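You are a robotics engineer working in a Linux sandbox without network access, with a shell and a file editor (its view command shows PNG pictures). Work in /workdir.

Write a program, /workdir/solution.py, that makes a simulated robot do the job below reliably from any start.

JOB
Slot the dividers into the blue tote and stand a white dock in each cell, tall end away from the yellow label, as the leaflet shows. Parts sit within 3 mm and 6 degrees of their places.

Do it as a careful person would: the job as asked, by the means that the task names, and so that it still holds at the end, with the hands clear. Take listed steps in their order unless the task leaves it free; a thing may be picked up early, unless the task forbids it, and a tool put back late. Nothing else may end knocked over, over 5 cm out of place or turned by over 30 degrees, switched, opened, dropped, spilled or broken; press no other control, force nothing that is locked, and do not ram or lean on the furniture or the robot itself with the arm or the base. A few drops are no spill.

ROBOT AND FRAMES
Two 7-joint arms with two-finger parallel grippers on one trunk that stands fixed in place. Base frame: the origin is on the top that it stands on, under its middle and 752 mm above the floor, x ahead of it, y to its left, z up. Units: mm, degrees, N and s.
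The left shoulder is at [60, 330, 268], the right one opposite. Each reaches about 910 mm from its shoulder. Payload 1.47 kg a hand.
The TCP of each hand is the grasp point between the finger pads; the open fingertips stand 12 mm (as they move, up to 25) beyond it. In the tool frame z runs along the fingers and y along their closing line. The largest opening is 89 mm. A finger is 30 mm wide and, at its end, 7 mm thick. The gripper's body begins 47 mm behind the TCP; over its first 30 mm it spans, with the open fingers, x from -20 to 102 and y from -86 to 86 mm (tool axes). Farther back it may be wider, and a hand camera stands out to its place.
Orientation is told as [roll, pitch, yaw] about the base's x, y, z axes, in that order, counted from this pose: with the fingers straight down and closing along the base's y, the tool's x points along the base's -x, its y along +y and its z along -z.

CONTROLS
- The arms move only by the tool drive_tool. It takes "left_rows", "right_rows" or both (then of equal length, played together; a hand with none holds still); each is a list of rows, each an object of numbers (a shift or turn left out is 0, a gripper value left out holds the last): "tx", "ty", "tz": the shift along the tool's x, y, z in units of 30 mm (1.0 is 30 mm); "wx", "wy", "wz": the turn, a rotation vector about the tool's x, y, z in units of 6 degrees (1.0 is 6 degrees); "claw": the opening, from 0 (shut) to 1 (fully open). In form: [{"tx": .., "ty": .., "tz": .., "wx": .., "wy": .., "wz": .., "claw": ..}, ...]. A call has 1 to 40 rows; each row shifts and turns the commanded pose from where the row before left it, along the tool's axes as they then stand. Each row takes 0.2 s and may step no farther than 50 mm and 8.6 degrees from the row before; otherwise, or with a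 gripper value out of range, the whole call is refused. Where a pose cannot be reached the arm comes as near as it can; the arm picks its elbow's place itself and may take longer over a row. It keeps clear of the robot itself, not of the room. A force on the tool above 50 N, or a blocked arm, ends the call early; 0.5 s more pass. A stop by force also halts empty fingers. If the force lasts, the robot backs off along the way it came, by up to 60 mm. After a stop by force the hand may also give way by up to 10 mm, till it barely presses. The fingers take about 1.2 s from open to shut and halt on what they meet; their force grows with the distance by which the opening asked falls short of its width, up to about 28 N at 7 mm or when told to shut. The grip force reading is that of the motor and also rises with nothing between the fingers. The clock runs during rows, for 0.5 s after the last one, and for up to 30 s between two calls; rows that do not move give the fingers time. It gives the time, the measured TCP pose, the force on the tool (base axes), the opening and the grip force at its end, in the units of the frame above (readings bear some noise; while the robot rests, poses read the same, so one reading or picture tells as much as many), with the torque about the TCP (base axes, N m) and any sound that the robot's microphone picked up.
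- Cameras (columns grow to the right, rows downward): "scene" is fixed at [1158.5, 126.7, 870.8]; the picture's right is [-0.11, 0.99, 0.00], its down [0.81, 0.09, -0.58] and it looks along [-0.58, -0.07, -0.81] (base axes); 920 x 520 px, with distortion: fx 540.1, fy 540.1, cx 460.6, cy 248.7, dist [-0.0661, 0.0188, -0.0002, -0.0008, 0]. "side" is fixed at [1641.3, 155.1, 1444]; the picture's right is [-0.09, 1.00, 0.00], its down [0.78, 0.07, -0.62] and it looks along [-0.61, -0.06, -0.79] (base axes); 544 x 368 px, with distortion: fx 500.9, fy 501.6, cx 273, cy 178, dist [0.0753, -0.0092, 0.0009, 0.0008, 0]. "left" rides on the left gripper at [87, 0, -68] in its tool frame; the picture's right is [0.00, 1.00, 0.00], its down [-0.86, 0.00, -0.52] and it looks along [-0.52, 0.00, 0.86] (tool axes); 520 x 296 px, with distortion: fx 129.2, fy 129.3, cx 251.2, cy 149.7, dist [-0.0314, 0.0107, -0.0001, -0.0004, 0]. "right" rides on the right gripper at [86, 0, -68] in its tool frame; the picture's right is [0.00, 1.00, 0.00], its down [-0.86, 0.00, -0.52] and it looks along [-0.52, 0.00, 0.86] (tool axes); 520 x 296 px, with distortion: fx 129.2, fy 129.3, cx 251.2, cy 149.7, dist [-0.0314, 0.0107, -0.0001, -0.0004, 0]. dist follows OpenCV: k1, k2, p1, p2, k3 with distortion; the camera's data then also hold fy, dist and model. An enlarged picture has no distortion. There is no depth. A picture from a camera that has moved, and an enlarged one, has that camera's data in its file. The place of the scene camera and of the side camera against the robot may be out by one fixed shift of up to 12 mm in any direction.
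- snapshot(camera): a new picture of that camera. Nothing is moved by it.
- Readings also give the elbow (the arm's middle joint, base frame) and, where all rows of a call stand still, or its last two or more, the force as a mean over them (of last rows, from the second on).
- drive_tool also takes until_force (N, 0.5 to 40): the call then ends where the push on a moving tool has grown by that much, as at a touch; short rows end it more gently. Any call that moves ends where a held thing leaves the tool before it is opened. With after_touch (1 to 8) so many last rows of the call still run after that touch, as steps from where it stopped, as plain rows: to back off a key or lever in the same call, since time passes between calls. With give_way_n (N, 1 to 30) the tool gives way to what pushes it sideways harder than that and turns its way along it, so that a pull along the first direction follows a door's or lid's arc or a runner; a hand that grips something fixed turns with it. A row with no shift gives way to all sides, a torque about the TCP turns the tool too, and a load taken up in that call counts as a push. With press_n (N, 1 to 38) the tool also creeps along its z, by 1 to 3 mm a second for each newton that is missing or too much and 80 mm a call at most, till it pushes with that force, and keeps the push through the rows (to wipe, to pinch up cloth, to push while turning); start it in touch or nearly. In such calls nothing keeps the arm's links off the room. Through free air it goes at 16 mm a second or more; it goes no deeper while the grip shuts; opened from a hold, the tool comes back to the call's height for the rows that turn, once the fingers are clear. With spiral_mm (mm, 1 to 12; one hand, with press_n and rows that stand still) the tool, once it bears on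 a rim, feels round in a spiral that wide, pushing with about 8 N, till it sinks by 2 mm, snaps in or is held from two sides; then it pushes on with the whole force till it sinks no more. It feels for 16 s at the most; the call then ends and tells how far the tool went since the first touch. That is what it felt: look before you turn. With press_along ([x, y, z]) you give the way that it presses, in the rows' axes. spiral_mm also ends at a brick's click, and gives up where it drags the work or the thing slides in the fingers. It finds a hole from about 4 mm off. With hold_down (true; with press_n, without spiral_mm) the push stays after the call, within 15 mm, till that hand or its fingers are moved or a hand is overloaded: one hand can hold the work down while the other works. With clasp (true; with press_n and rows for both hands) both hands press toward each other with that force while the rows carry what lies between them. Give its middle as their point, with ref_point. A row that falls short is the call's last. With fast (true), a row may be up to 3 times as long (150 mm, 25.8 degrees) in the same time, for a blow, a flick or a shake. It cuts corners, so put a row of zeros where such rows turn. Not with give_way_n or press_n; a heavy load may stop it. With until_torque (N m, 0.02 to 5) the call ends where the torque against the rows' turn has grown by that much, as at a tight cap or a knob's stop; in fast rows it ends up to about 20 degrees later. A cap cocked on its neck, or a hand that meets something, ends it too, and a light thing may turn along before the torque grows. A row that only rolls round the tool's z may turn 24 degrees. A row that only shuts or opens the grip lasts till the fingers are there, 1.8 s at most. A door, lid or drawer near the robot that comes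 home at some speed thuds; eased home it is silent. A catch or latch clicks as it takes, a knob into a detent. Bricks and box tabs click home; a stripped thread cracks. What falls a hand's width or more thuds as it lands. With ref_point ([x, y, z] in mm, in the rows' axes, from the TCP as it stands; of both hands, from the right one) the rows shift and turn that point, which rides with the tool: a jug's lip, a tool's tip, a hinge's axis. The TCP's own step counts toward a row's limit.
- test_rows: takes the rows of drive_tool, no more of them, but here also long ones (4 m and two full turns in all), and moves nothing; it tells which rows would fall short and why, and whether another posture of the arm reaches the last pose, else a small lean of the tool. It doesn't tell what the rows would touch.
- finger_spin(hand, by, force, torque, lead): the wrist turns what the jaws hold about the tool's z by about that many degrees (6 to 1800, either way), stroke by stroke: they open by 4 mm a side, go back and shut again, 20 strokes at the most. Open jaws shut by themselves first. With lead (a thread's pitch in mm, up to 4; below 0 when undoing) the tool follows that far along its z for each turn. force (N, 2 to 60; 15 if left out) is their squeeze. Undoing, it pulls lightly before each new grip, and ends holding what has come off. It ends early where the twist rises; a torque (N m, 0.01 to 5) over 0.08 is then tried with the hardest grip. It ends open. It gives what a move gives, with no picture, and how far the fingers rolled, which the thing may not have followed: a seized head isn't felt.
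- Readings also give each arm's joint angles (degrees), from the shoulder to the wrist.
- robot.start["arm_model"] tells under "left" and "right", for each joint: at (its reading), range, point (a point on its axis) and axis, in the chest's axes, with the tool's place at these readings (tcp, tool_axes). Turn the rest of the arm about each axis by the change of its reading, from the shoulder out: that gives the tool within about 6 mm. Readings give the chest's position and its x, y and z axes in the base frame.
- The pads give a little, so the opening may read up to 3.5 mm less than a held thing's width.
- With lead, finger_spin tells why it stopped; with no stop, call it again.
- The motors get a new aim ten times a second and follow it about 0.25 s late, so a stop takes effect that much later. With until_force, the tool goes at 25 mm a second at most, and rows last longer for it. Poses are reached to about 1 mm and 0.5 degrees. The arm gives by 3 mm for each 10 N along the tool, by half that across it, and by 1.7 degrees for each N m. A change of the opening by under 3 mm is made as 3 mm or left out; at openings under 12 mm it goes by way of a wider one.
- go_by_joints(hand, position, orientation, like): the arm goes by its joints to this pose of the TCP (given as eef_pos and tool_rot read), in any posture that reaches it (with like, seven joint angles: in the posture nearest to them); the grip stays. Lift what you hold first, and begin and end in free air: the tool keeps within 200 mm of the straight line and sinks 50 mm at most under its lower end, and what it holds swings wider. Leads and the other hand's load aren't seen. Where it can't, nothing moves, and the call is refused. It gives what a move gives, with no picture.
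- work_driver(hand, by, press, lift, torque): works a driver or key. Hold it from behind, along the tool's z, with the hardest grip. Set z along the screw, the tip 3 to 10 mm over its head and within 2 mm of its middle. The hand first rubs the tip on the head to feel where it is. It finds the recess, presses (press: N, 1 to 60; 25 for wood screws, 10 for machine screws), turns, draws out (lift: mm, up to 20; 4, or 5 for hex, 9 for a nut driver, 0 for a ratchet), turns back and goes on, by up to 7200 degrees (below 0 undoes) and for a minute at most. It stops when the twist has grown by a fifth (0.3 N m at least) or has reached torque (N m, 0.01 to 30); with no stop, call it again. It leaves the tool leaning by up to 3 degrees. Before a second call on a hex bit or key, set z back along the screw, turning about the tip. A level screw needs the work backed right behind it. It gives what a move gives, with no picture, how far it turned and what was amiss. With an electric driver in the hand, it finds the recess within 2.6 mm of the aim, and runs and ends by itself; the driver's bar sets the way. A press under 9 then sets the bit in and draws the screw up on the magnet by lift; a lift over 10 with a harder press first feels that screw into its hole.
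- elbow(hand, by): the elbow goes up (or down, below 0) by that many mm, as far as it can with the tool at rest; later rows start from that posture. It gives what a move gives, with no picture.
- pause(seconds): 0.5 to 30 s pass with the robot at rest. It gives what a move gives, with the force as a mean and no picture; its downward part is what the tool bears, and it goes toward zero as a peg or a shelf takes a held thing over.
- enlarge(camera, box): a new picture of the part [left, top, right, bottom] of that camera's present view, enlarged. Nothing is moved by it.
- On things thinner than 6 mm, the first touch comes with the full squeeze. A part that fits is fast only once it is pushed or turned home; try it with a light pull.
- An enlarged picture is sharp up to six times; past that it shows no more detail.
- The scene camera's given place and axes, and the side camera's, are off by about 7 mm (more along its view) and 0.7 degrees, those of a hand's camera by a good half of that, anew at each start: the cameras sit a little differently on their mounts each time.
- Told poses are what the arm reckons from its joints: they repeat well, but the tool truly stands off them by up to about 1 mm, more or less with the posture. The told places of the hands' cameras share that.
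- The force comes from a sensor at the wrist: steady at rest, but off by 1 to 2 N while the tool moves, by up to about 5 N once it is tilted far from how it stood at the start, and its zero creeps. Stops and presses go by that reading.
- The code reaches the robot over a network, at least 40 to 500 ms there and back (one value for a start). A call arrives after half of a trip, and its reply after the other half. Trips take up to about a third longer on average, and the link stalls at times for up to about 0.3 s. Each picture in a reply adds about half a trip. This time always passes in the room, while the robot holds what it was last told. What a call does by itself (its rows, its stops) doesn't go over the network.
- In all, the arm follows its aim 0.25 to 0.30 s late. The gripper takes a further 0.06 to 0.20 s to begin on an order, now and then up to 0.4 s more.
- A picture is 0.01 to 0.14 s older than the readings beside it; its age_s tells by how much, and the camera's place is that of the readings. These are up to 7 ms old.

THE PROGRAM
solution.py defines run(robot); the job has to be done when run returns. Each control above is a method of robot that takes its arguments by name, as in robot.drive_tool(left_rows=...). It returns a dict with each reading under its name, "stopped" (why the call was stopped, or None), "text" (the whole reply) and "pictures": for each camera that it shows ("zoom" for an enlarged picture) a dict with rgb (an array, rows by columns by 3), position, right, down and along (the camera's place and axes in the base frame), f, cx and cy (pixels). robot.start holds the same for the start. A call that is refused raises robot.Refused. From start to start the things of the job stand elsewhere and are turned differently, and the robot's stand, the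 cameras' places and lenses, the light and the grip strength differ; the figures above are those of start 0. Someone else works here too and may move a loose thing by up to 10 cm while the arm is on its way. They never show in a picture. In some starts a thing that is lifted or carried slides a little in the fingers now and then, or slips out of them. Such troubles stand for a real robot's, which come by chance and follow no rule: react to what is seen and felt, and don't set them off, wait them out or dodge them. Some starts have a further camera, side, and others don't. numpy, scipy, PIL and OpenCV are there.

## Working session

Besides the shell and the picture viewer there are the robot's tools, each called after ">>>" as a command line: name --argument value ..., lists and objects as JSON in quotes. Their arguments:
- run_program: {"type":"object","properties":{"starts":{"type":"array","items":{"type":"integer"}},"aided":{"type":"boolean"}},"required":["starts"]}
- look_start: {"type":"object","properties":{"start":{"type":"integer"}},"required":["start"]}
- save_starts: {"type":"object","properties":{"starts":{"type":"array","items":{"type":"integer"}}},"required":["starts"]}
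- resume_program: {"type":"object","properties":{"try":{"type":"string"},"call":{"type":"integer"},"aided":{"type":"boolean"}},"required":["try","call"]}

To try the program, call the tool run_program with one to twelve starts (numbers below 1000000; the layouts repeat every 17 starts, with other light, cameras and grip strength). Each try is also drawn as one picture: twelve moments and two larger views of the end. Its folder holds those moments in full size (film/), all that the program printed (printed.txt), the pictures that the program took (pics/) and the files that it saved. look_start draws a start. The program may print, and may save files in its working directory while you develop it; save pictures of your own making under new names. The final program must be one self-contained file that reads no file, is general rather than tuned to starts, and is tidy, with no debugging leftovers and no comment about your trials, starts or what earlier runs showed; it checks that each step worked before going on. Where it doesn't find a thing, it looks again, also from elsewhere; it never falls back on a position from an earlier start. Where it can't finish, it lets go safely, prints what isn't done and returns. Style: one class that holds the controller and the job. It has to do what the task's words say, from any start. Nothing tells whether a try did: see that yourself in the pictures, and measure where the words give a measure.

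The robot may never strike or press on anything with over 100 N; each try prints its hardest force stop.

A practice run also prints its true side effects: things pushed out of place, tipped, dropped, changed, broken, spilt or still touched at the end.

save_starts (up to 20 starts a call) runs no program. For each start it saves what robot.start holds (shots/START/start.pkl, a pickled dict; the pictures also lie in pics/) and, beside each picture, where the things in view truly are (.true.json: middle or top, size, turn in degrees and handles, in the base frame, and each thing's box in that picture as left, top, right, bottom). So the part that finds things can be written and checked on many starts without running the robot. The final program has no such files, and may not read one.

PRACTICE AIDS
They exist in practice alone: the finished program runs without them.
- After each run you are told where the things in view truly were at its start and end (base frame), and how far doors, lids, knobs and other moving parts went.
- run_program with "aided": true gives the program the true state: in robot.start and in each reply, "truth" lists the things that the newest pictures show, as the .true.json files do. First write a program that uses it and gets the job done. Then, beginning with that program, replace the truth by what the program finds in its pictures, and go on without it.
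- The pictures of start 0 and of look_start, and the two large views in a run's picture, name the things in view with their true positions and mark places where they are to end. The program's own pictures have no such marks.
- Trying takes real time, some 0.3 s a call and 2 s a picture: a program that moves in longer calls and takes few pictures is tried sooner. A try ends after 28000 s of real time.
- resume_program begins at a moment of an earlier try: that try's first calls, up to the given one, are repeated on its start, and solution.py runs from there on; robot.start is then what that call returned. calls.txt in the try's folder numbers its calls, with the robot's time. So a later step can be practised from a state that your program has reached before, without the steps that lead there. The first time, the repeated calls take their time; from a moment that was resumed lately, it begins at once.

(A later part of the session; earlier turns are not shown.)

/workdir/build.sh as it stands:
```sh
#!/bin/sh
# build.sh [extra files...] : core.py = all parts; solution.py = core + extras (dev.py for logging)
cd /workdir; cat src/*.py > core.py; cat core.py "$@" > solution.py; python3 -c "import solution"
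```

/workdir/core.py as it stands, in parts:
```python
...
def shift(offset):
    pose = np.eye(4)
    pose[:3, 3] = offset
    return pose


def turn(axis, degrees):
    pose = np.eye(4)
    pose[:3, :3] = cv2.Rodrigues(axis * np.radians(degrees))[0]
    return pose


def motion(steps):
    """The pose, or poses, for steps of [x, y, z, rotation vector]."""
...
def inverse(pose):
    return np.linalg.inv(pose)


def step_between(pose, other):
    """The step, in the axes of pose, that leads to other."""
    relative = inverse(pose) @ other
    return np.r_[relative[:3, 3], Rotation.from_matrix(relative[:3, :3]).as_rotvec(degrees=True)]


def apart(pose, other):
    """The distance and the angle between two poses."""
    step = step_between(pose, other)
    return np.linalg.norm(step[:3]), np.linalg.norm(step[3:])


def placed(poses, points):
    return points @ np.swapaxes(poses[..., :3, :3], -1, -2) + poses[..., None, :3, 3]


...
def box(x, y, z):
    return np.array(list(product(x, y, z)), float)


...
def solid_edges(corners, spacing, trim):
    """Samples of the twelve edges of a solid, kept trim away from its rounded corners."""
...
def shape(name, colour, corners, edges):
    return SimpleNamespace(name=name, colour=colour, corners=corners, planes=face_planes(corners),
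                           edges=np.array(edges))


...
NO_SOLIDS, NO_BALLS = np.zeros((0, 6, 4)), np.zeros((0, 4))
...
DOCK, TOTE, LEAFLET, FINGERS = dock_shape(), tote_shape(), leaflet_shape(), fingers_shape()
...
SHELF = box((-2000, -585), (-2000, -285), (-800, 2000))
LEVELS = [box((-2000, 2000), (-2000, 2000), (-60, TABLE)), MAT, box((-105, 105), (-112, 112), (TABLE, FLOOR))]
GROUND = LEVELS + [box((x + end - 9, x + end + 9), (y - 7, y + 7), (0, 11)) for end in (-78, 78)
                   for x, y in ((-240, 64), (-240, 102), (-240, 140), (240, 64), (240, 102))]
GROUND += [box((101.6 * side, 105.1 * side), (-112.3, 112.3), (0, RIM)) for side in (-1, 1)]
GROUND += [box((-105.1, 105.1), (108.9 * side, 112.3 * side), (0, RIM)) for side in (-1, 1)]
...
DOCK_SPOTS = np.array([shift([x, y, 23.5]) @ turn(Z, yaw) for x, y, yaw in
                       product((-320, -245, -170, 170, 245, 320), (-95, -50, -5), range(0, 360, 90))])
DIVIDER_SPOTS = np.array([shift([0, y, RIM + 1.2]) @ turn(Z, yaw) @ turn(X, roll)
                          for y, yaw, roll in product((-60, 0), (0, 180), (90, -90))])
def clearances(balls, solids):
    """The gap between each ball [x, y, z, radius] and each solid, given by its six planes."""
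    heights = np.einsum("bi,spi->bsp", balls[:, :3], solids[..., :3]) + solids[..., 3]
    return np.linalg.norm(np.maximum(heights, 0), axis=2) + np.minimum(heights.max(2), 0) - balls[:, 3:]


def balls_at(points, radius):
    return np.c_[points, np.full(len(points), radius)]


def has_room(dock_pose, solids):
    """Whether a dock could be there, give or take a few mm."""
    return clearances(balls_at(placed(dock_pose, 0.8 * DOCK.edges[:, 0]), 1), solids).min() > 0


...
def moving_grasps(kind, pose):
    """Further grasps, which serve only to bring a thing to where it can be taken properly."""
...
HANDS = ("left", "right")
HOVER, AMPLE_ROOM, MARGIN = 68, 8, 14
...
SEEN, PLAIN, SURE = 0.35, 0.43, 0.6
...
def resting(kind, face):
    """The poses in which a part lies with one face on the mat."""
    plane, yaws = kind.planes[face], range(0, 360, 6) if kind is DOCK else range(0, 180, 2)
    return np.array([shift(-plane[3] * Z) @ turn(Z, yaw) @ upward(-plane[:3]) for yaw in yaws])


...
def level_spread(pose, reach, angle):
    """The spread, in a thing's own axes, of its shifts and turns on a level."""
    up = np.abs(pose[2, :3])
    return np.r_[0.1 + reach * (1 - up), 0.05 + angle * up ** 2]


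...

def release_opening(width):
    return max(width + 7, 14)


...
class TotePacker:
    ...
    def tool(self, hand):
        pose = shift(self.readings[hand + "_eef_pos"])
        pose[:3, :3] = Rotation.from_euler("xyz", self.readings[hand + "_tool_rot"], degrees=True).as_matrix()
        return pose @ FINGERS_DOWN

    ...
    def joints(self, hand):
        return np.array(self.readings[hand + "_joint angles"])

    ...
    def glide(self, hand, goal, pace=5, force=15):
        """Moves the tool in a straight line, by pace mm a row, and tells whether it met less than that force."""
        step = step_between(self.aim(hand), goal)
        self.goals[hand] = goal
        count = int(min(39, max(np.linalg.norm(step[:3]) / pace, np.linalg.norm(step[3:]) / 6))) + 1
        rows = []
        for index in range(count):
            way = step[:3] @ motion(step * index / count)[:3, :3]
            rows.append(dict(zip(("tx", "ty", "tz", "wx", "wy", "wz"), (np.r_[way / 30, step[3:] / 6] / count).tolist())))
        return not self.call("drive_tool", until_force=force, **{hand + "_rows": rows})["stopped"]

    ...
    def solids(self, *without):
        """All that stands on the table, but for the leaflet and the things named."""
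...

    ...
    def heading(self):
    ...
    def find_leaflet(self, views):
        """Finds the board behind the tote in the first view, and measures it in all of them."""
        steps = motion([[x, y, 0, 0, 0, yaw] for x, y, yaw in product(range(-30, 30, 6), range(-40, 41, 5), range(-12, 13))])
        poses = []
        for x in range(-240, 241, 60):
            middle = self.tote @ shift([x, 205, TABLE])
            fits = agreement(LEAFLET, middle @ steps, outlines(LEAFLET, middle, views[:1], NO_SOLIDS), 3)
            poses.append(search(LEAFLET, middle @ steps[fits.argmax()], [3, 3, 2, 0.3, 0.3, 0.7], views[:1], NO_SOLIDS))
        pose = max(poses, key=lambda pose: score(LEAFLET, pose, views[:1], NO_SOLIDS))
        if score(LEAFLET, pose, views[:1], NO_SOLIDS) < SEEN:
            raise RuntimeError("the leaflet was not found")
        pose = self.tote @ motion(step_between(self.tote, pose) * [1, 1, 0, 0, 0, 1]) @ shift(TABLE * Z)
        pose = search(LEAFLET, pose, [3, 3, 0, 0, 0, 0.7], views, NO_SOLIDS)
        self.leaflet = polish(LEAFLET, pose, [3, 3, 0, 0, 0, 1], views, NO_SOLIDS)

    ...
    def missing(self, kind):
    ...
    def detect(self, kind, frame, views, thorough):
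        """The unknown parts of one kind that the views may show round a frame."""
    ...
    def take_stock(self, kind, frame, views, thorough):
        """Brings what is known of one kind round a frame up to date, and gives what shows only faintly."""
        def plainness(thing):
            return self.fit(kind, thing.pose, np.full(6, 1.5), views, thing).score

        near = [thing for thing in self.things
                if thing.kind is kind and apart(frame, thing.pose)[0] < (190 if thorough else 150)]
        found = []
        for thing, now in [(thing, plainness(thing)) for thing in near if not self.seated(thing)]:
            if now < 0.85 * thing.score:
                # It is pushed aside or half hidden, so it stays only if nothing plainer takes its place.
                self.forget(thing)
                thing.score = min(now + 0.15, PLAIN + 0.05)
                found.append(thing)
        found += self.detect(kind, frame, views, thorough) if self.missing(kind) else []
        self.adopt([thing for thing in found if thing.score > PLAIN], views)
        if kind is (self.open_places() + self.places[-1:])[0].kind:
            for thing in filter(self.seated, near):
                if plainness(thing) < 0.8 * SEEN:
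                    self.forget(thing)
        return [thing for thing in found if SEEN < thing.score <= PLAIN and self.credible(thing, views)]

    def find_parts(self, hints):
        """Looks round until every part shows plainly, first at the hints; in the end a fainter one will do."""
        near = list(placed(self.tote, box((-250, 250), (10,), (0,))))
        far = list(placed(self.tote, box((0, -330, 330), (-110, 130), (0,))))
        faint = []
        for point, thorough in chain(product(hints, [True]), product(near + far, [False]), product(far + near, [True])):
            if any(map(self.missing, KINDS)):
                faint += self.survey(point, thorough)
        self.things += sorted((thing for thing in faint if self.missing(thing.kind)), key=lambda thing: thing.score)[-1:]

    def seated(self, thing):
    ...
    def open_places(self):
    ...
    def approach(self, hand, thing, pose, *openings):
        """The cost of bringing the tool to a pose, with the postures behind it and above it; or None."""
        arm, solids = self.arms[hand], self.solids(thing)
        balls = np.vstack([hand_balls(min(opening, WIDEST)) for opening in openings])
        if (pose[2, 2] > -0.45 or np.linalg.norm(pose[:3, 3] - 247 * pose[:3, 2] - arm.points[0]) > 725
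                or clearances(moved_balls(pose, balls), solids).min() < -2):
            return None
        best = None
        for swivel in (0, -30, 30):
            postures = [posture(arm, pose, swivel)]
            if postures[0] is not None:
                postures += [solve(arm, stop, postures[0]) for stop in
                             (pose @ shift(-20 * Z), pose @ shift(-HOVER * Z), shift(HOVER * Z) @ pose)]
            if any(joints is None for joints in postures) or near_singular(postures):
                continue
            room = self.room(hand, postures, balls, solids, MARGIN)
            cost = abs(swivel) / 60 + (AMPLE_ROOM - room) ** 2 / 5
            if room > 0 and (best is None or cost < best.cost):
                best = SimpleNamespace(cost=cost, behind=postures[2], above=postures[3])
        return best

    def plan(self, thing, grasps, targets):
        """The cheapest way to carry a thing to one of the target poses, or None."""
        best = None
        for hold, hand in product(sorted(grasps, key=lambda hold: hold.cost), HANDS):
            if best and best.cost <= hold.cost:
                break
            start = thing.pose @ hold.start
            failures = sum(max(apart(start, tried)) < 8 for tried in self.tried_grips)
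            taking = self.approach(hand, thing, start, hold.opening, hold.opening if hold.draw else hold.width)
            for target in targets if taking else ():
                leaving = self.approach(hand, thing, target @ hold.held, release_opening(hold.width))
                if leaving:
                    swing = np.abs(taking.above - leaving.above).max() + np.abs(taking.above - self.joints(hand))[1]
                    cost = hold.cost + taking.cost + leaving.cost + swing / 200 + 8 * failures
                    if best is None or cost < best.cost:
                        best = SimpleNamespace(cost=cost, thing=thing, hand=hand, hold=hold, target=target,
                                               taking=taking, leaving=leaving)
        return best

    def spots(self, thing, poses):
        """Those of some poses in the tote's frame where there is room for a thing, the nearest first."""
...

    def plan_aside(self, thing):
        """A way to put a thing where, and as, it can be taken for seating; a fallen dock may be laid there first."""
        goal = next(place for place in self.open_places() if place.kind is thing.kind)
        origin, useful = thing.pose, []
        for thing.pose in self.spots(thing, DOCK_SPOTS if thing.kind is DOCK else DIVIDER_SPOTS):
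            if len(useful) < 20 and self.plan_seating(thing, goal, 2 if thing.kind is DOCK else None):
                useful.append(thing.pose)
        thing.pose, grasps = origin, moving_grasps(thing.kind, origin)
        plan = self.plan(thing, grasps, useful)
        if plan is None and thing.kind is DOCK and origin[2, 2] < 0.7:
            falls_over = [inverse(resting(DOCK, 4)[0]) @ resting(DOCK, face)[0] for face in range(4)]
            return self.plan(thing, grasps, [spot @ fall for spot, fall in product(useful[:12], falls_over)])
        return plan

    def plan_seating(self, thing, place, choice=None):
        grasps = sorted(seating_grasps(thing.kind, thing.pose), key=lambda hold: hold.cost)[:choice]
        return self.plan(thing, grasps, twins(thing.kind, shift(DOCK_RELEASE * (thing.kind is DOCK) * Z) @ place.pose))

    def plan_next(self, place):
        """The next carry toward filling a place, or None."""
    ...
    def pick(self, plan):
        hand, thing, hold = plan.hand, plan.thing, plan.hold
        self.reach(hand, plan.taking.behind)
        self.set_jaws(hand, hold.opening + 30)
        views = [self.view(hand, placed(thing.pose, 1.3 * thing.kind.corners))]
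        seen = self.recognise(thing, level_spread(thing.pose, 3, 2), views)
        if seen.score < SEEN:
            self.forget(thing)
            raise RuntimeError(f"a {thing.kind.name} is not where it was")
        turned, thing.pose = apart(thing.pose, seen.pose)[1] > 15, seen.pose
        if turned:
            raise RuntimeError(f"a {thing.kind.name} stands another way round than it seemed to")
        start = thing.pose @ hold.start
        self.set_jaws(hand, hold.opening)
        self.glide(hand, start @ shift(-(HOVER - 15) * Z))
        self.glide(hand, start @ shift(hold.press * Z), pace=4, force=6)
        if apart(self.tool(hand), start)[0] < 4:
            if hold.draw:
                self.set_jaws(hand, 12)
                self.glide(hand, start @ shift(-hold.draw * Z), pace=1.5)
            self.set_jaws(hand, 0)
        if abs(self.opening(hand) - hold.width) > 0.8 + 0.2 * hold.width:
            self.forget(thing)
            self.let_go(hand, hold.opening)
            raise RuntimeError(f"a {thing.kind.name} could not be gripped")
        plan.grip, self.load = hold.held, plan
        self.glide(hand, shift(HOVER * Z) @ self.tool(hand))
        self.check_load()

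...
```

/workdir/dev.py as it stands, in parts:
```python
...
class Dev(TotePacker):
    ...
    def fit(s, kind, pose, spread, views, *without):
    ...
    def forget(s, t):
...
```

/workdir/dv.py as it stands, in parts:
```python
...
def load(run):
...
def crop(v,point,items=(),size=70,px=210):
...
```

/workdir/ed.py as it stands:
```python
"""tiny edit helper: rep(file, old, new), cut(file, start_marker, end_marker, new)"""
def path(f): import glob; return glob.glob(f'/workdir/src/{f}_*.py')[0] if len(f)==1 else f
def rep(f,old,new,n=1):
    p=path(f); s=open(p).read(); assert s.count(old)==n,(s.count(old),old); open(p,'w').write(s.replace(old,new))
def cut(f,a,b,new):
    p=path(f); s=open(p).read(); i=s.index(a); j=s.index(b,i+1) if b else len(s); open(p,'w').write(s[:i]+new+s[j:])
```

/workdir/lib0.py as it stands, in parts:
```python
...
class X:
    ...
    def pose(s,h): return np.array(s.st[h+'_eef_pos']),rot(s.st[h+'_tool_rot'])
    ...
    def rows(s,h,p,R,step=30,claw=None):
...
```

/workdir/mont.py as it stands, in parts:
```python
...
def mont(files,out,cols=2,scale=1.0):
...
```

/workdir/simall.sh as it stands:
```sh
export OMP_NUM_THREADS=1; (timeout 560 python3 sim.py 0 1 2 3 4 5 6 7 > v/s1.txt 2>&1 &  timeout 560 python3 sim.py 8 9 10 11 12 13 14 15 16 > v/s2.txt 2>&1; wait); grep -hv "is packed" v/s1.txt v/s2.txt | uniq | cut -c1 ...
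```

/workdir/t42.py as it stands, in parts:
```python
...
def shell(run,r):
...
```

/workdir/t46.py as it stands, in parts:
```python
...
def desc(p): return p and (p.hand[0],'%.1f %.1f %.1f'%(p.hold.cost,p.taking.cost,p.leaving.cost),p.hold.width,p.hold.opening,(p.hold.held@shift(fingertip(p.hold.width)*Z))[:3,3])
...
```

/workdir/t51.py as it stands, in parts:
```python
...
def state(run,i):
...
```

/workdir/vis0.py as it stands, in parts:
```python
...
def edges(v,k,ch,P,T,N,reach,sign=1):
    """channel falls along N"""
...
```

```bash
cd /workdir && cat > e1.py <<'E'
from ed import *
cut('f','    def plan_aside(','    def plan_seating(','''    def plan_aside(self, thing):
        """A way to put a thing where, and as, it can be taken for seating; a fallen dock may be turned round first."""
        def plan_move(targets, any_way=False):
            return self.plan(thing, moving_grasps(thing.kind, thing.pose), targets, any_way)

        is_dock, goal = thing.kind is DOCK, next(place for place in self.open_places() if place.kind is thing.kind)
        useful = suitable(thing, self.spots(thing, DOCK_SPOTS if is_dock else DIVIDER_SPOTS),
                          lambda: self.plan_seating(thing, goal, 2 if is_dock else None))
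        plan = plan_move(useful)
        if plan is None and is_dock and thing.pose[2, 2] < 0.7:
            lying = [spot @ shift(-23.5 * Z) @ resting(DOCK, face)[0] for spot in useful for face in range(4)]
            return plan_move(suitable(thing, lying, lambda: plan_move(useful, any_way=True)))
        return plan

''')
rep('f','''    def plan(self, thing, grasps, targets):
        """The cheapest way to carry a thing to one of the target poses, or None."""
        best = None
        for hold, hand in product(sorted(grasps, key=lambda hold: hold.cost), HANDS):
            if best and best.cost <= hold.cost:''','''    def plan(self, thing, grasps, targets, any_way=False):
        """The cheapest way, or any, to carry a thing to one of the target poses; or None."""
        best, grasps = None, [hold for hold in grasps if any(points_down(target @ hold.held) for target in targets)]
        for hold, hand in product(sorted(grasps, key=lambda hold: hold.cost), HANDS):
            if best and (any_way or best.cost <= hold.cost):''')
rep('f','if (pose[2, 2] > -0.45 or np','if (not points_down(pose) or np')
rep('f','cost = abs(swivel) / 60 + (AMPLE_ROOM - room) ** 2 / 5','cost = abs(swivel) / 60 + (AMPLE_ROOM - room) ** 2 / 5 + 6 * max(0, 2.5 - room)')
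rep('e','''def release_opening(''','''def points_down(tool):
    return tool[2, 2] < -0.45


def suitable(thing, poses, has_way_on):
    """The first twenty of some poses from which there would be a way on for a thing."""
    origin, found = thing.pose, []
    for thing.pose in poses:
        if len(found) < 20 and has_way_on():
            found.append(thing.pose)
    thing.pose = origin
    return found


def release_opening(''')
rep('a','(-95, -50, -5), range','(-95, -50, -5, 90), range')
rep('d','(X, 37)','(X, 39)')
rep('f','start @ shift(hold.press * Z), pace=4, force=6','start @ shift(hold.press * Z), pace=2, force=6')
E
python3 e1.py && ./build.sh dev.py && cat > t53.py <<'E'
from t51 import *
for run,i in (('031_start231',262),('031_start229',412),('031_start229',548),('031_start229',148)):
    d,rec,V=state(run,i); th=d.things[-1]
    for _ in range(4):
        t=time.time(); p=d.plan_seating(th,d.open_places()[0]) or d.plan_aside(th); print(run,desc(p),p and step_between(d.tote,p.target)[:3],p and (inverse(d.tote)@p.target)[:3,2],'%.0fs'%(time.time()-t))
        if not p or p.target[2,2]>.9: break
        th.pose=p.target
E
python3 t53.py; python3 t46.py | tail -1
```

```text
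031_start231 ('r', '9.3 5.3 0.0', 39, 65, array([-0. , 16. , -0.3])) [-245.    90.    30.8] [ 0.  -1.  -0.1] 26s
031_start231 ('r', '13.5 0.5 0.7', 39, 65, array([-0. , 12.5,  8.1])) [-320.   -95.    23.5] [0. 0. 1.] 2s
031_start229 ('l', '8.2 26.8 0.0', 61, 87, array([ 9.8,  0. , -2.2])) [245.   90.   18.2] [-1.  -0.  -0.1] 9s
031_start229 ('l', '8.0 1.4 0.0', 61, 87, array([ 1.1,  0. , -3.4])) [-170.    -5.    23.5] [-0.  0.  1.] 2s
031_start229 None None None 10s
031_start229 ('r', '6.5 5.2 0.3', 35, 47, array([ 0.,  2., 18.])) [-77.1  73.4  32.5] [-0.  0.  1.] 1s
('l', '13.1 0.0 0.0', 39, 65, array([ -2.9, -14.3,  -3.7]))
```

```bash
cd /workdir && rm -f v/a.png; awk '/DROP 33/{p=1} p' runs/031_start228/log.txt | head -22 | sed 's/  */ /g; s/\[ /[/g; s/ \]/]/g' | cut -c1-200; cat > t54.py <<'E'
from t42 import *
run='031_start228'; rec,V=load(run); r=rec[404]; views=[V[k] for k in r['views']]; d=shell(run,r)
c=np.mean([t['centre'] for t in r['lost']],0); mont([crop(v,c,[(t.kind,t.pose,d.solids(t),(0,0,255)) for t in d.things if t.kind is DOCK],110,330) for v in views],'v/a.png',3,1)
j=max(k for k in range(404) if rec[k]['who']!='survey')
for q in rec[j+1:404]:
    if q['kind']=='dock' and np.linalg.norm(q['out'][:3,3]-c)<60: print('%.2f'%q['score'],step_between(d.tote,q['out']),has_room(q['out'],q['solids']))
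E
python3 t54.py | head -30
```

```text
 DROP 339
 forget dock [-320. -3.2 23.5 -0. -0. -2.5]
Setback: a dock slipped out.
SURVEY 341 [-46.5 63.6 131.8] True real 1192
 LOST 404 [('white', [-173.0, -0.0, 24.0, 10.0], 0), ('white', [-138.0, 50.0, 19.0, 175.0], 99)]
SURVEY 355 [-250. 10. 0.] False real 1311
 LOST 436 [('white', [-173.0, -0.0, 24.0, 10.0], 0), ('white', [-138.0, 50.0, 19.0, 175.0], 99)]
SURVEY 364 [250. 10. 0.] False real 1338
 LOST 465 [('white', [-173.0, -0.0, 24.0, 10.0], 0), ('white', [-138.0, 50.0, 19.0, 175.0], 99)]
SURVEY 373 [0. -110. 0.] False real 1349
 LOST 496 [('white', [-173.0, -0.0, 24.0, 10.0], 0), ('white', [-138.0, 50.0, 19.0, 175.0], 99)]
SURVEY 381 [0. 130. 0.] False real 1360
 LOST 528 [('white', [-173.0, -0.0, 24.0, 10.0], 0), ('white', [-138.0, 50.0, 19.0, 175.0], 99)]
SURVEY 389 [-330. -110. 0.] False real 1371
 LOST 559 [('white', [-173.0, -0.0, 24.0, 10.0], 0), ('white', [-138.0, 50.0, 19.0, 175.0], 99)]
SURVEY 398 [-330. 130. 0.] False real 1382
 LOST 590 [('white', [-173.0, -0.0, 24.0, 10.0], 0), ('white', [-138.0, 50.0, 19.0, 175.0], 99)]
SURVEY 407 [330. -110. 0.] False real 1395
 LOST 618 [('white', [-173.0, -0.0, 24.0, 10.0], 0), ('white', [-138.0, 50.0, 19.0, 175.0], 99)]
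Traceback (most recent call last):
 File "solution.py", line 1436, in run
 try: d.run()
0.56 [-172.1   -2.1   23.5   -0.     0.     5.6] True
0.68 [-172.4   -2.2   23.5   -0.     0.     9.3] False
0.27 [-172.3    9.    23.5    0.     0.  -161.7] False
0.28 [-176.5   24.8   21.4   -2.     7.9 -164.8] False
0.67 [-172.5   -2.2   23.5   -0.     0.     9.6] False
0.67 [-172.4   -2.2   23.5   -0.     0.     9.2] False
0.25 [-171.1    6.1   23.5    0.     0.  -161.1] False
0.25 [-177.    24.3   23.5   -0.    -0.  -163.9] False
0.55 [-172.7   -1.9   23.5   -0.     0.    10.7] False
0.53 [-128.9   34.6    3.8   80.7  -84.   -54.9] False
0.52 [-128.9   34.9    3.8   81.   -83.9  -55.4] False
0.50 [-139.8   38.2    5.2  -69.8  -74.    64.7] False
0.51 [-138.8   38.9    5.9  -70.1  -75.    64.5] False
0.70 [-137.6   50.6   18.4   -2.4  -98.6   -3. ] False
0.70 [-137.6   50.6   18.4   -2.4  -98.6   -3. ] False
0.70 [-137.6   50.6   18.3   -2.4  -98.6   -3. ] False
0.61 [-136.8   49.8   18.4 -135.8    3.2  116.9] False
0.61 [-136.8   49.9   18.4 -135.8    3.3  116.8] False
0.61 [-136.8   49.8   18.4 -135.8    3.2  116.9] False
```

View /workdir/v/a.png

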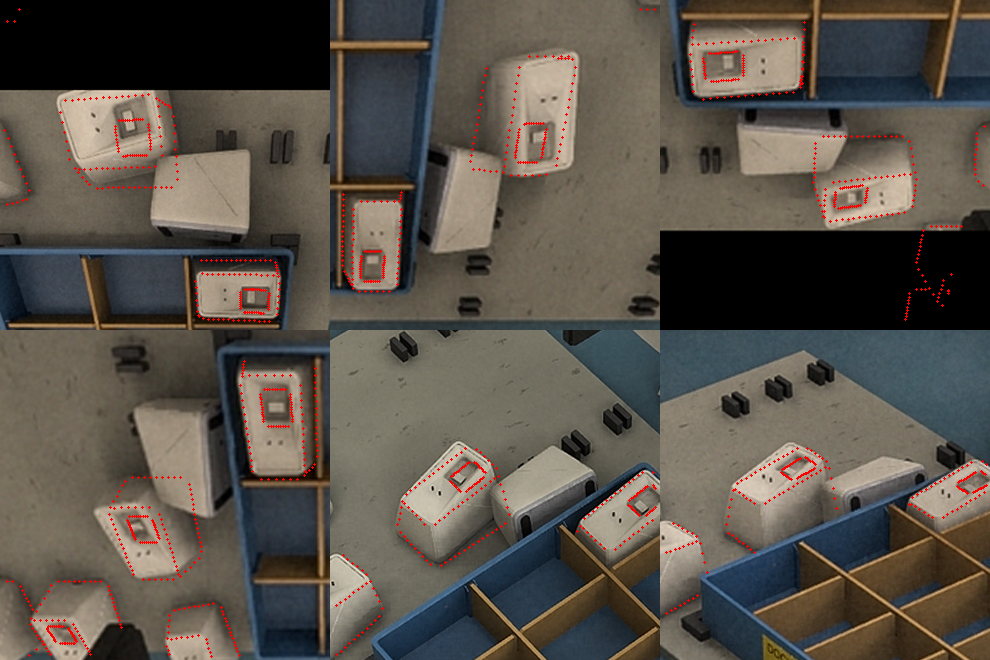

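```bash
cd /workdir && cat > e1.py <<'E'
from ed import *
cut('f','        is_dock, goal = thing.kind','    def plan_seating(','''        is_dock, goal = thing.kind is DOCK, next(place for place in self.open_places() if place.kind is thing.kind)
        spots = self.spots(thing, DOCK_SPOTS if is_dock else DIVIDER_SPOTS)
        useful = suitable(thing, spots, lambda: self.plan_seating(thing, goal, 2 if is_dock else None))
        plan = plan_move(useful)
        if is_dock and thing.pose[2, 2] < 0.9:
            for face in np.argsort(DOCK.planes[:4, :3] @ thing.pose[2, :3]):
                fall = inverse(resting(DOCK, 4)[0]) @ resting(DOCK, face)[0]
                lying = [spot @ fall for spot in spots]
                plan = plan or plan_move(suitable(thing, lying, lambda: plan_move(useful, any_way=True)))
        return plan

''')
cut('f','        def plainness(thing):','        found += self.detect(','''        def refit(thing, reach):
            return self.fit(kind, thing.pose, 1.5 + level_spread(thing.pose, reach, reach), views, thing)

        near = [thing for thing in self.things
                if thing.kind is kind and apart(frame, thing.pose)[0] < (190 if thorough else 150)]
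        found = []
        for thing, seen in [(thing, refit(thing, 2)) for thing in near if not self.seated(thing)]:
            if seen.score > 0.85 * thing.score:
                thing.pose = seen.pose
            else:
                # It is pushed aside or half hidden, so it stays only if nothing plainer takes its place.
                self.forget(thing)
                thing.score = min(seen.score + 0.15, PLAIN + 0.05)
                found.append(thing)
''')
rep('f','if plainness(thing) < 0.8 * SEEN','if refit(thing, 0).score < 0.8 * SEEN')
E
python3 e1.py && ./build.sh dev.py && python3 t53.py; python3 t46.py | tail -1; cat > t55.py <<'E'
from t42 import *
from t51 import state
from t46 import desc
run='031_start228'; rec,V=load(run); r=rec[404]; views=[V[k] for k in r['views']]; d=shell(run,r); frame=shift([*r['point'][:2], d.tote[2, 3]]) @ turn(Z, d.heading())
d.take_stock(DOCK,frame,views,True); print(d.missing(DOCK)); 
for t in d.things:
    if t.kind is DOCK and apart(t.pose,frame)[0]<200: print('%.2f'%t.score,step_between(d.tote,t.pose))
e,_,_=state(run,404); e.things=d.things; p=e.plan_next(e.open_places()[0]); print(desc(p),step_between(d.tote,p.thing.pose)); th=d.things[-1]; e.things=[t for t in e.things if e.seated(t) or t is th]
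for _ in range(4):
    t=time.time(); p=e.plan_seating(th,e.open_places()[0]) or e.plan_aside(th); print(run,desc(p),p and step_between(d.tote,p.target)[:3],p and (inverse(d.tote)@p.target)[:3,2],'%.0fs'%(time.time()-t))
    if not p or p.target[2,2]>.9: break
    th.pose=p.target
E
python3 t55.py
```

```text
031_start231 ('r', '9.3 5.3 0.0', 39, 65, array([-0. , 16. , -0.3])) [-245.    90.    30.8] [ 0.  -1.  -0.1] 9s
031_start231 ('r', '13.5 0.5 0.7', 39, 65, array([-0. , 12.5,  8.1])) [-320.   -95.    23.5] [0. 0. 1.] 2s
031_start229 ('l', '5.4 0.6 0.5', 61, 87, array([1.1, 0. , 2.2])) [-170.    -5.    18.2] [ 0.  -1.  -0.1] 7s
031_start229 ('r', '5.7 0.0 0.0', 61, 87, array([ 0.5,  0. , -2.6])) [-245.    -5.    23.5] [-0.  0.  1.] 2s
031_start229 ('l', '3.9 0.0 0.0', 61, 87, array([-0.5,  0. ,  1.4])) [-170.   -95.    18.2] [-0.  -1.  -0.1] 8s
031_start229 ('r', '5.7 0.0 0.0', 61, 87, array([-0.5,  0. , -2.6])) [-245.   -50.    23.5] [-0.  0.  1.] 2s
031_start229 ('r', '6.5 5.2 0.3', 35, 47, array([ 0.,  2., 18.])) [-77.1  73.4  32.5] [-0.  0.  1.] 1s
('l', '14.2 21.9 0.0', 61, 87, array([-14.5,  -2.7,  -3.7]))
1
0.60 [-172.5   -2.1   23.5   -0.     0.     7.3]
0.60 [-76.4  73.2  27.5  -0.    0.    0.1]
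('l', '-2.0 0.0 0.1', 35, 59, array([ 0. ,  2. , 10.5])) [-172.5   -2.1   23.5   -0.     0.     7.3]
031_start228 ('l', '-2.0 6.4 0.1', 35, 59, array([ 0. ,  2. , 10.5])) [-25.7  73.4  32.5] [0. 0. 1.] 1s
```

```bash
cd /workdir && rm -f v/a.png; cat > t56.py <<'E'
from t42 import *
run='031_start228'; rec,V=load(run); r=rec[404]; views=[V[k] for k in r['views']]; d=shell(run,r)
P=d.tote@motion([-137.6,50.6,18.4,-2.4,-98.6,-3.]); cl=clearances(balls_at(placed(P, 0.8 * DOCK.edges[:, 0]), 1), d.solids()).min(0); print([(k,round(float(x),1)) for k,x in enumerate(cl) if x<2])
B=[shape('b','white',c,solid_edges(c,2,0)) for c in GROUND[3:13]]
mont([crop(v,placed(d.tote,np.array([[-162,110,5.]]))[0],[(b,d.tote,NO_SOLIDS,(0,0,255)) for b in B],60,330) for v in views],'v/a.png',3,1)
E
python3 t56.py
```

```text
[(8, -0.4), (21, -2.9)]
```

View /workdir/v/a.png

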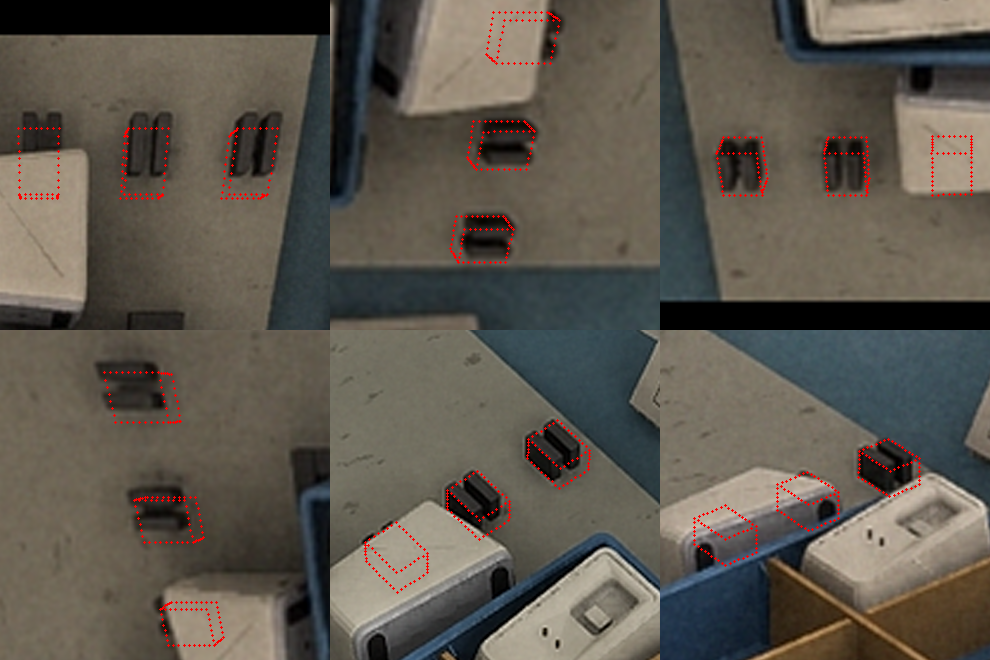

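```bash
cd /workdir && rm -f v/a.png; cat > e1.py <<'E'
from ed import *
cut('a','GROUND = LEVELS','GROUND += [box((101','''GROUND = LEVELS + [box((x - 8, x + 8), (y - 6.5, y + 6.5), (0, 11))
                   for x, y in chain(product((-316, -164), (64, 102, 140)), product((169.5, 310.5), (64, 102)))]
''')
rep('a','0.8 * DOCK.edges[:, 0]), 1)','0.8 * DOCK.edges[:, 0]), 0)')
cut('f','        if is_dock and thing.pose[2, 2] < 0.9','        return plan\n','''        if plan is None and is_dock and thing.pose[2, 2] < 0.9:
            falls = [inverse(resting(DOCK, 4)[0]) @ resting(DOCK, face)[0] for face in range(4)]
            return plan_move([pose for fall in falls for pose in suitable(
                thing, [spot @ fall for spot in spots], lambda: plan_move(useful, any_way=True))])
''')
E
python3 e1.py; ./build.sh dev.py; cat > t56.py <<'E'
from t42 import *
run='031_start229'; rec,V=load(run); r=rec[548]; views=[V[k] for k in r['views']]; d=shell(run,r)
B=[shape('b','white',c,solid_edges(c,3,0)) for c in GROUND[3:13]]
mont([crop(v,placed(d.tote,np.array([[240,85,5.]]))[0],[(b,d.tote,NO_SOLIDS,(0,0,255)) for b in B],100,400) for v in views],'v/a.png',3,1)
E
python3 t56.py; python3 t55.py & python3 t46.py | tail -1; wait
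```

```text
0
0.60 [-172.5   -2.1   23.5   -0.     0.     7.3]
0.60 [-76.4  73.2  27.5  -0.    0.    0.1]
0.69 [-137.8   49.3   18.3   -1.3  -98.6   -1.8]
('l', '1.8 0.0 0.0', 35, 59, array([ 0. ,  2. , 14.4])) [-172.5   -2.1   23.5   -0.     0.     7.3]
031_start228 ('l', '5.7 0.0 0.0', 61, 87, array([ 0.5,  0. , -2.6])) [-170.   -50.    23.5] [0. 0. 1.] 2s
('l', '13.1 0.0 0.0', 39, 65, array([ -2.9, -14.3,  -3.7]))
```

View /workdir/v/a.png

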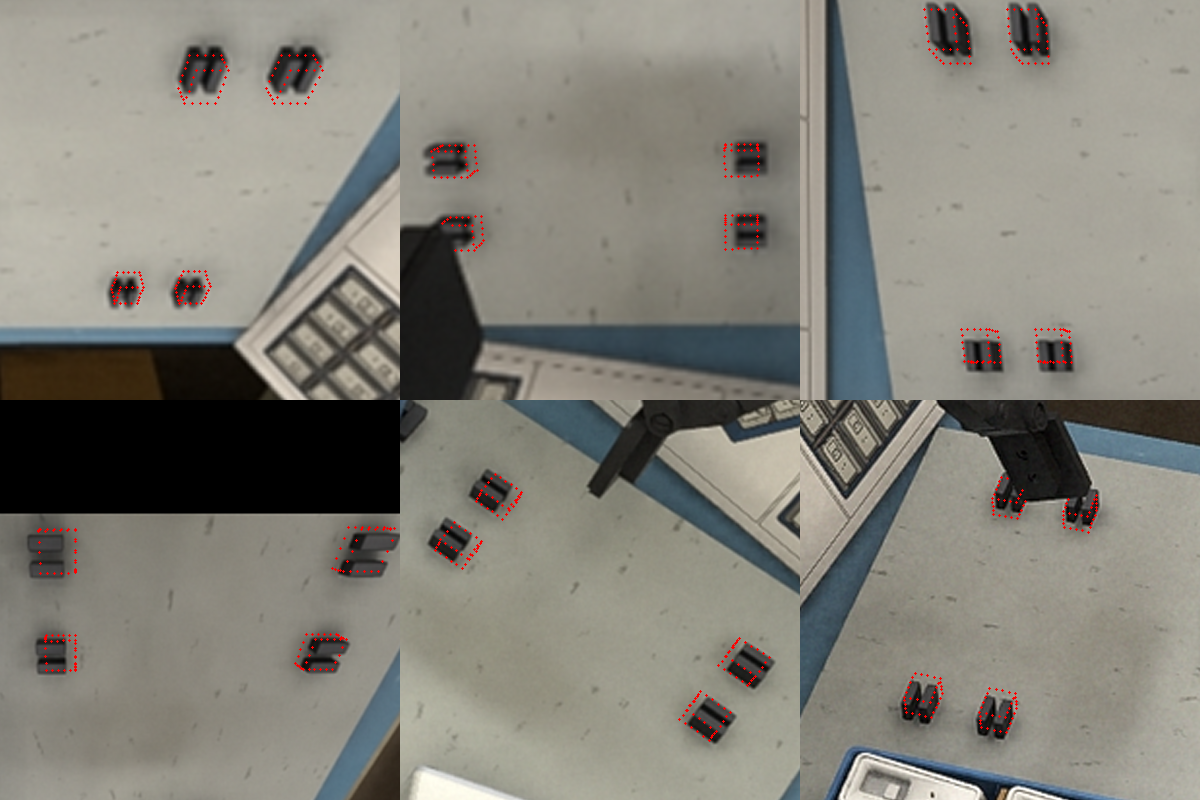

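```bash
cd /workdir && cat > e1.py <<'E'
from ed import *
cut('a','GROUND = LEVELS','GROUND += [box((101','''GROUND = LEVELS + [box((x + end - 7.5, x + end + 7.5), (y - 6.5, y + 6.5), (0, 11))
                   for x, y in RACKS for end in (-75, 75)]
''')
rep('a','LEVELS = [box','RACKS = ((-240, 64), (-240, 102), (-240, 140), (240, 64), (240, 102))\nLEVELS = [box')
rep('e','''            way = step[:3] @ motion(step * index / count)[:3, :3]
            rows.append(dict(zip(("tx", "ty", "tz", "wx", "wy", "wz"), (np.r_[way / 30, step[3:] / 6] / count).tolist())))''','''            row = np.r_[step[:3] @ motion(step * index / count)[:3, :3] / 30, step[3:] / 6] / count
            rows.append(dict(zip(("tx", "ty", "tz", "wx", "wy", "wz"), row.tolist())))''')
rep('e','''        steps = motion([[x, y, 0, 0, 0, yaw] for x, y, yaw in product(range(-30, 30, 6), range(-40, 41, 5), range(-12, 13))])''','''        steps = motion(list(product(range(-30, 30, 6), range(-40, 41, 5), [0], [0], [0], range(-12, 13))))''')
rep('f','''        self.things += sorted((thing for thing in faint if self.missing(thing.kind)), key=lambda thing: thing.score)[-1:]''','''        faint.sort(key=lambda thing: thing.score)
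        self.things += [thing for thing in faint if self.missing(thing.kind)][-1:]''')
E
python3 e1.py; ./build.sh dev.py; timeout 560 sh simall.sh | cut -c1-150
```

```text
0 [] [ 24. 218. -12.   7.] [ 10. 202.  -9.   5.] lL0 lL0 lL0 cL3 cL6 dL1 dL0 dL0 dL1 dL1 dL0 dL1 dL13 dL*45:26 dL2 dR*45:0 dR0 LEAF130 dL*15:0 dL0 dL*
1 [] [ 26. 241. -13.   6.] [ 30. 205.  -9.   5.] lL0 lL0 lL0 cL7 cL21 dL1 dL0 dL0 dL1 dL1 dL0 dL6 dL10 dL26 dR*45:0 dR0 LEAF130 dL0 dL1 LEAF-130 moves
2 [] [-19. 211.  -6.   1.] [-11. 206.  -9.   0.] lL0 lL0 lL1 cL14 cL3 dL1 dL0 dL0 dL1 dL1 dL0 dL3 dL19 dL*30:11 dL1 LEAF130 dL0 dL0 dL1 LEAF-130 moves
3 [] [  4. 201.  -5.   1.] [ 13. 195.  -9.   1.] lR0 lR0 lR0 cR0 cR0 dR5 dL2 dL0 dL1 dL1 dR0 dR0 dR1 dR1 dR0 dR0 dR*15:0 dR1 moves 67 11s
4 [] [ 66. 223. -11.  -5.] [ 59. 203.  -9.  -6.] lL0 lL0 lL0 cL0 cL0 dL1 dL0 dL0 dL1 dL1 dL0 dL1 dL1 dL2 dL10 dL12 LEAF130 dL*30:0 dL1 LEAF-130 moves 
5 [] [-54. 222.  -9.  -6.] [-48. 211.  -9.  -7.] lL3 lR0 lL0 cL7 cL21 dR1 dL0 dL1 dL1 dL1 dR0 dL12 dL6 dR*45:0 dR1 LEAF130 dL0 dL*45:1 dL0 dL*45:0 dL1
6 [] [ 47. 198.  -5.  -1.] [ 38. 190.  -9.  -1.] lL0 lL0 lL0 cL0 cL0 dL1 dL0 dL0 dL1 dL1 dL0 dL0 dL1 dL3 dL*30:5 dL1 dL*30:2 dL0 LEAF130 dL1 LEAF-130 
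7 [] [ 27. 203.  -5.   3.] [ 38. 192.  -9.   3.] lL0 lL0 lL0 cL0 cL0 dL1 dL0 dL0 dL1 dL1 dL0 dL0 dL1 dL1 dL14 dL2 LEAF130 dL1 LEAF-130 moves 56 14s
8 [] [ 39. 202.  -8.  -9.] [ 47. 207.  -9.  -9.] lL0 lL0 lL0 cL0 cL0 dL1 dL0 dL0 dL1 dL1 dL0 dL0 dL1 dL1 dL*45:3 dL10 LEAF130 dL*45:0 dL0 LEAF-130 mov
9 [] [-49. 209. -12.   3.] [-22. 200.  -9.   5.] lR0 lR0 lR0 cL0 cL0 dR1 dL1 dR0 dL1 dL1 dL0 dR0 dR1 dL1 dR0 dL1 dL1 moves 79 10s
10 [] [ 51. 222. -13.   9.] [ 65. 205.  -9.   7.] lL0 lL0 lL0 cL1 cL3 dL1 dL0 dL0 dL1 dL1 dL0 dL2 dL5 dL10 dL*30:5 dL0 dL*60:19 dL0 dL*60:22 dL1 moves
11 [] [ 68. 203.  -9.  -4.] [ 70. 205.  -9.  -4.] lL0 lL0 lL0 cL0 cL0 dL1 dL0 dL0 dL1 dL1 dL0 dL0 dL3 dL1 dL0 dL2 dL*60:2 dL1 moves 54 12s
12 [] [ 64. 195. -12.   3.] [ 70. 188.  -9.   2.] lL0 lL0 lL0 cL0 cL0 dR1 dL0 dL0 dL1 dL1 dL0 dL0 dL2 dL2 dL0 dL2 dL*45:4 dL2 moves 59 13s
13 [] [ 11. 193. -13.   1.] [ 12. 202.  -9.   0.] lL0 lL0 lL0 cL8 cL4 dL1 dL0 dL0 dL1 dL1 dL0 dL4 dL7 dL24 dL7 dL*45:9 dL1 LEAF130 dL1 LEAF-130 moves 
14 [] [ 13. 218. -11.   6.] [ 19. 209.  -9.   5.] lL1 lL0 lL0 cL10 cL3 dR1 dL0 dL0 dL1 dL1 dL0 dL2 dL*30:8 dL1 dL*30:24 dL1 LEAF130 dL0 dL0 dL0 LEAF-1
15 [] [ -0. 210.  -8.  -4.] [  5. 192.  -9.  -3.] lL0 lL0 lL0 cL2 cL4 dL1 dL0 dL0 dL1 dL1 dL0 dL4 dL15 dL8 dL4 dL25 LEAF130 dL0 LEAF-130 moves 57 19s
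16 [] [-26. 223. -14.   6.] [  8. 190.  -9.   2.] lR0 lR0 lR0 cL0 cL1 dL1 dL1 dL1 dR1 dR1 dL4 dR0 dL2 dR1 dL6 dR0 !noik dR1 moves 78 10s
```

```bash
cd /workdir && cat > t57.py <<'E'
from sim import *
import traceback
class D(Dry):
    def glide(s,h,g,**k):
        n=s.log.count('!noik'); r=super().glide(s and h,g,**k)
        if s.log.count('!noik')>n: print([f.name for f in traceback.extract_stack()][-3:],s.joints(h),s.arms[h].limits.T,s.tool(h)[:3,3],step_between(s.tool(h),g))
        return r
D(16).run()
E
python3 t57.py
```

```text
['put', 'let_go', 'glide'] [41.4 64.9 -0.  41.6  0.  73.5 37.5] [[-175. -116. -175.   -3. -175.  -95. -175.]
 [ 175.  118.  175.  181.  175.  178.  175.]] [595.1 142.5  74.8] [  0.   0. -68.   0.   0.  -0.]
The tote is packed.
```

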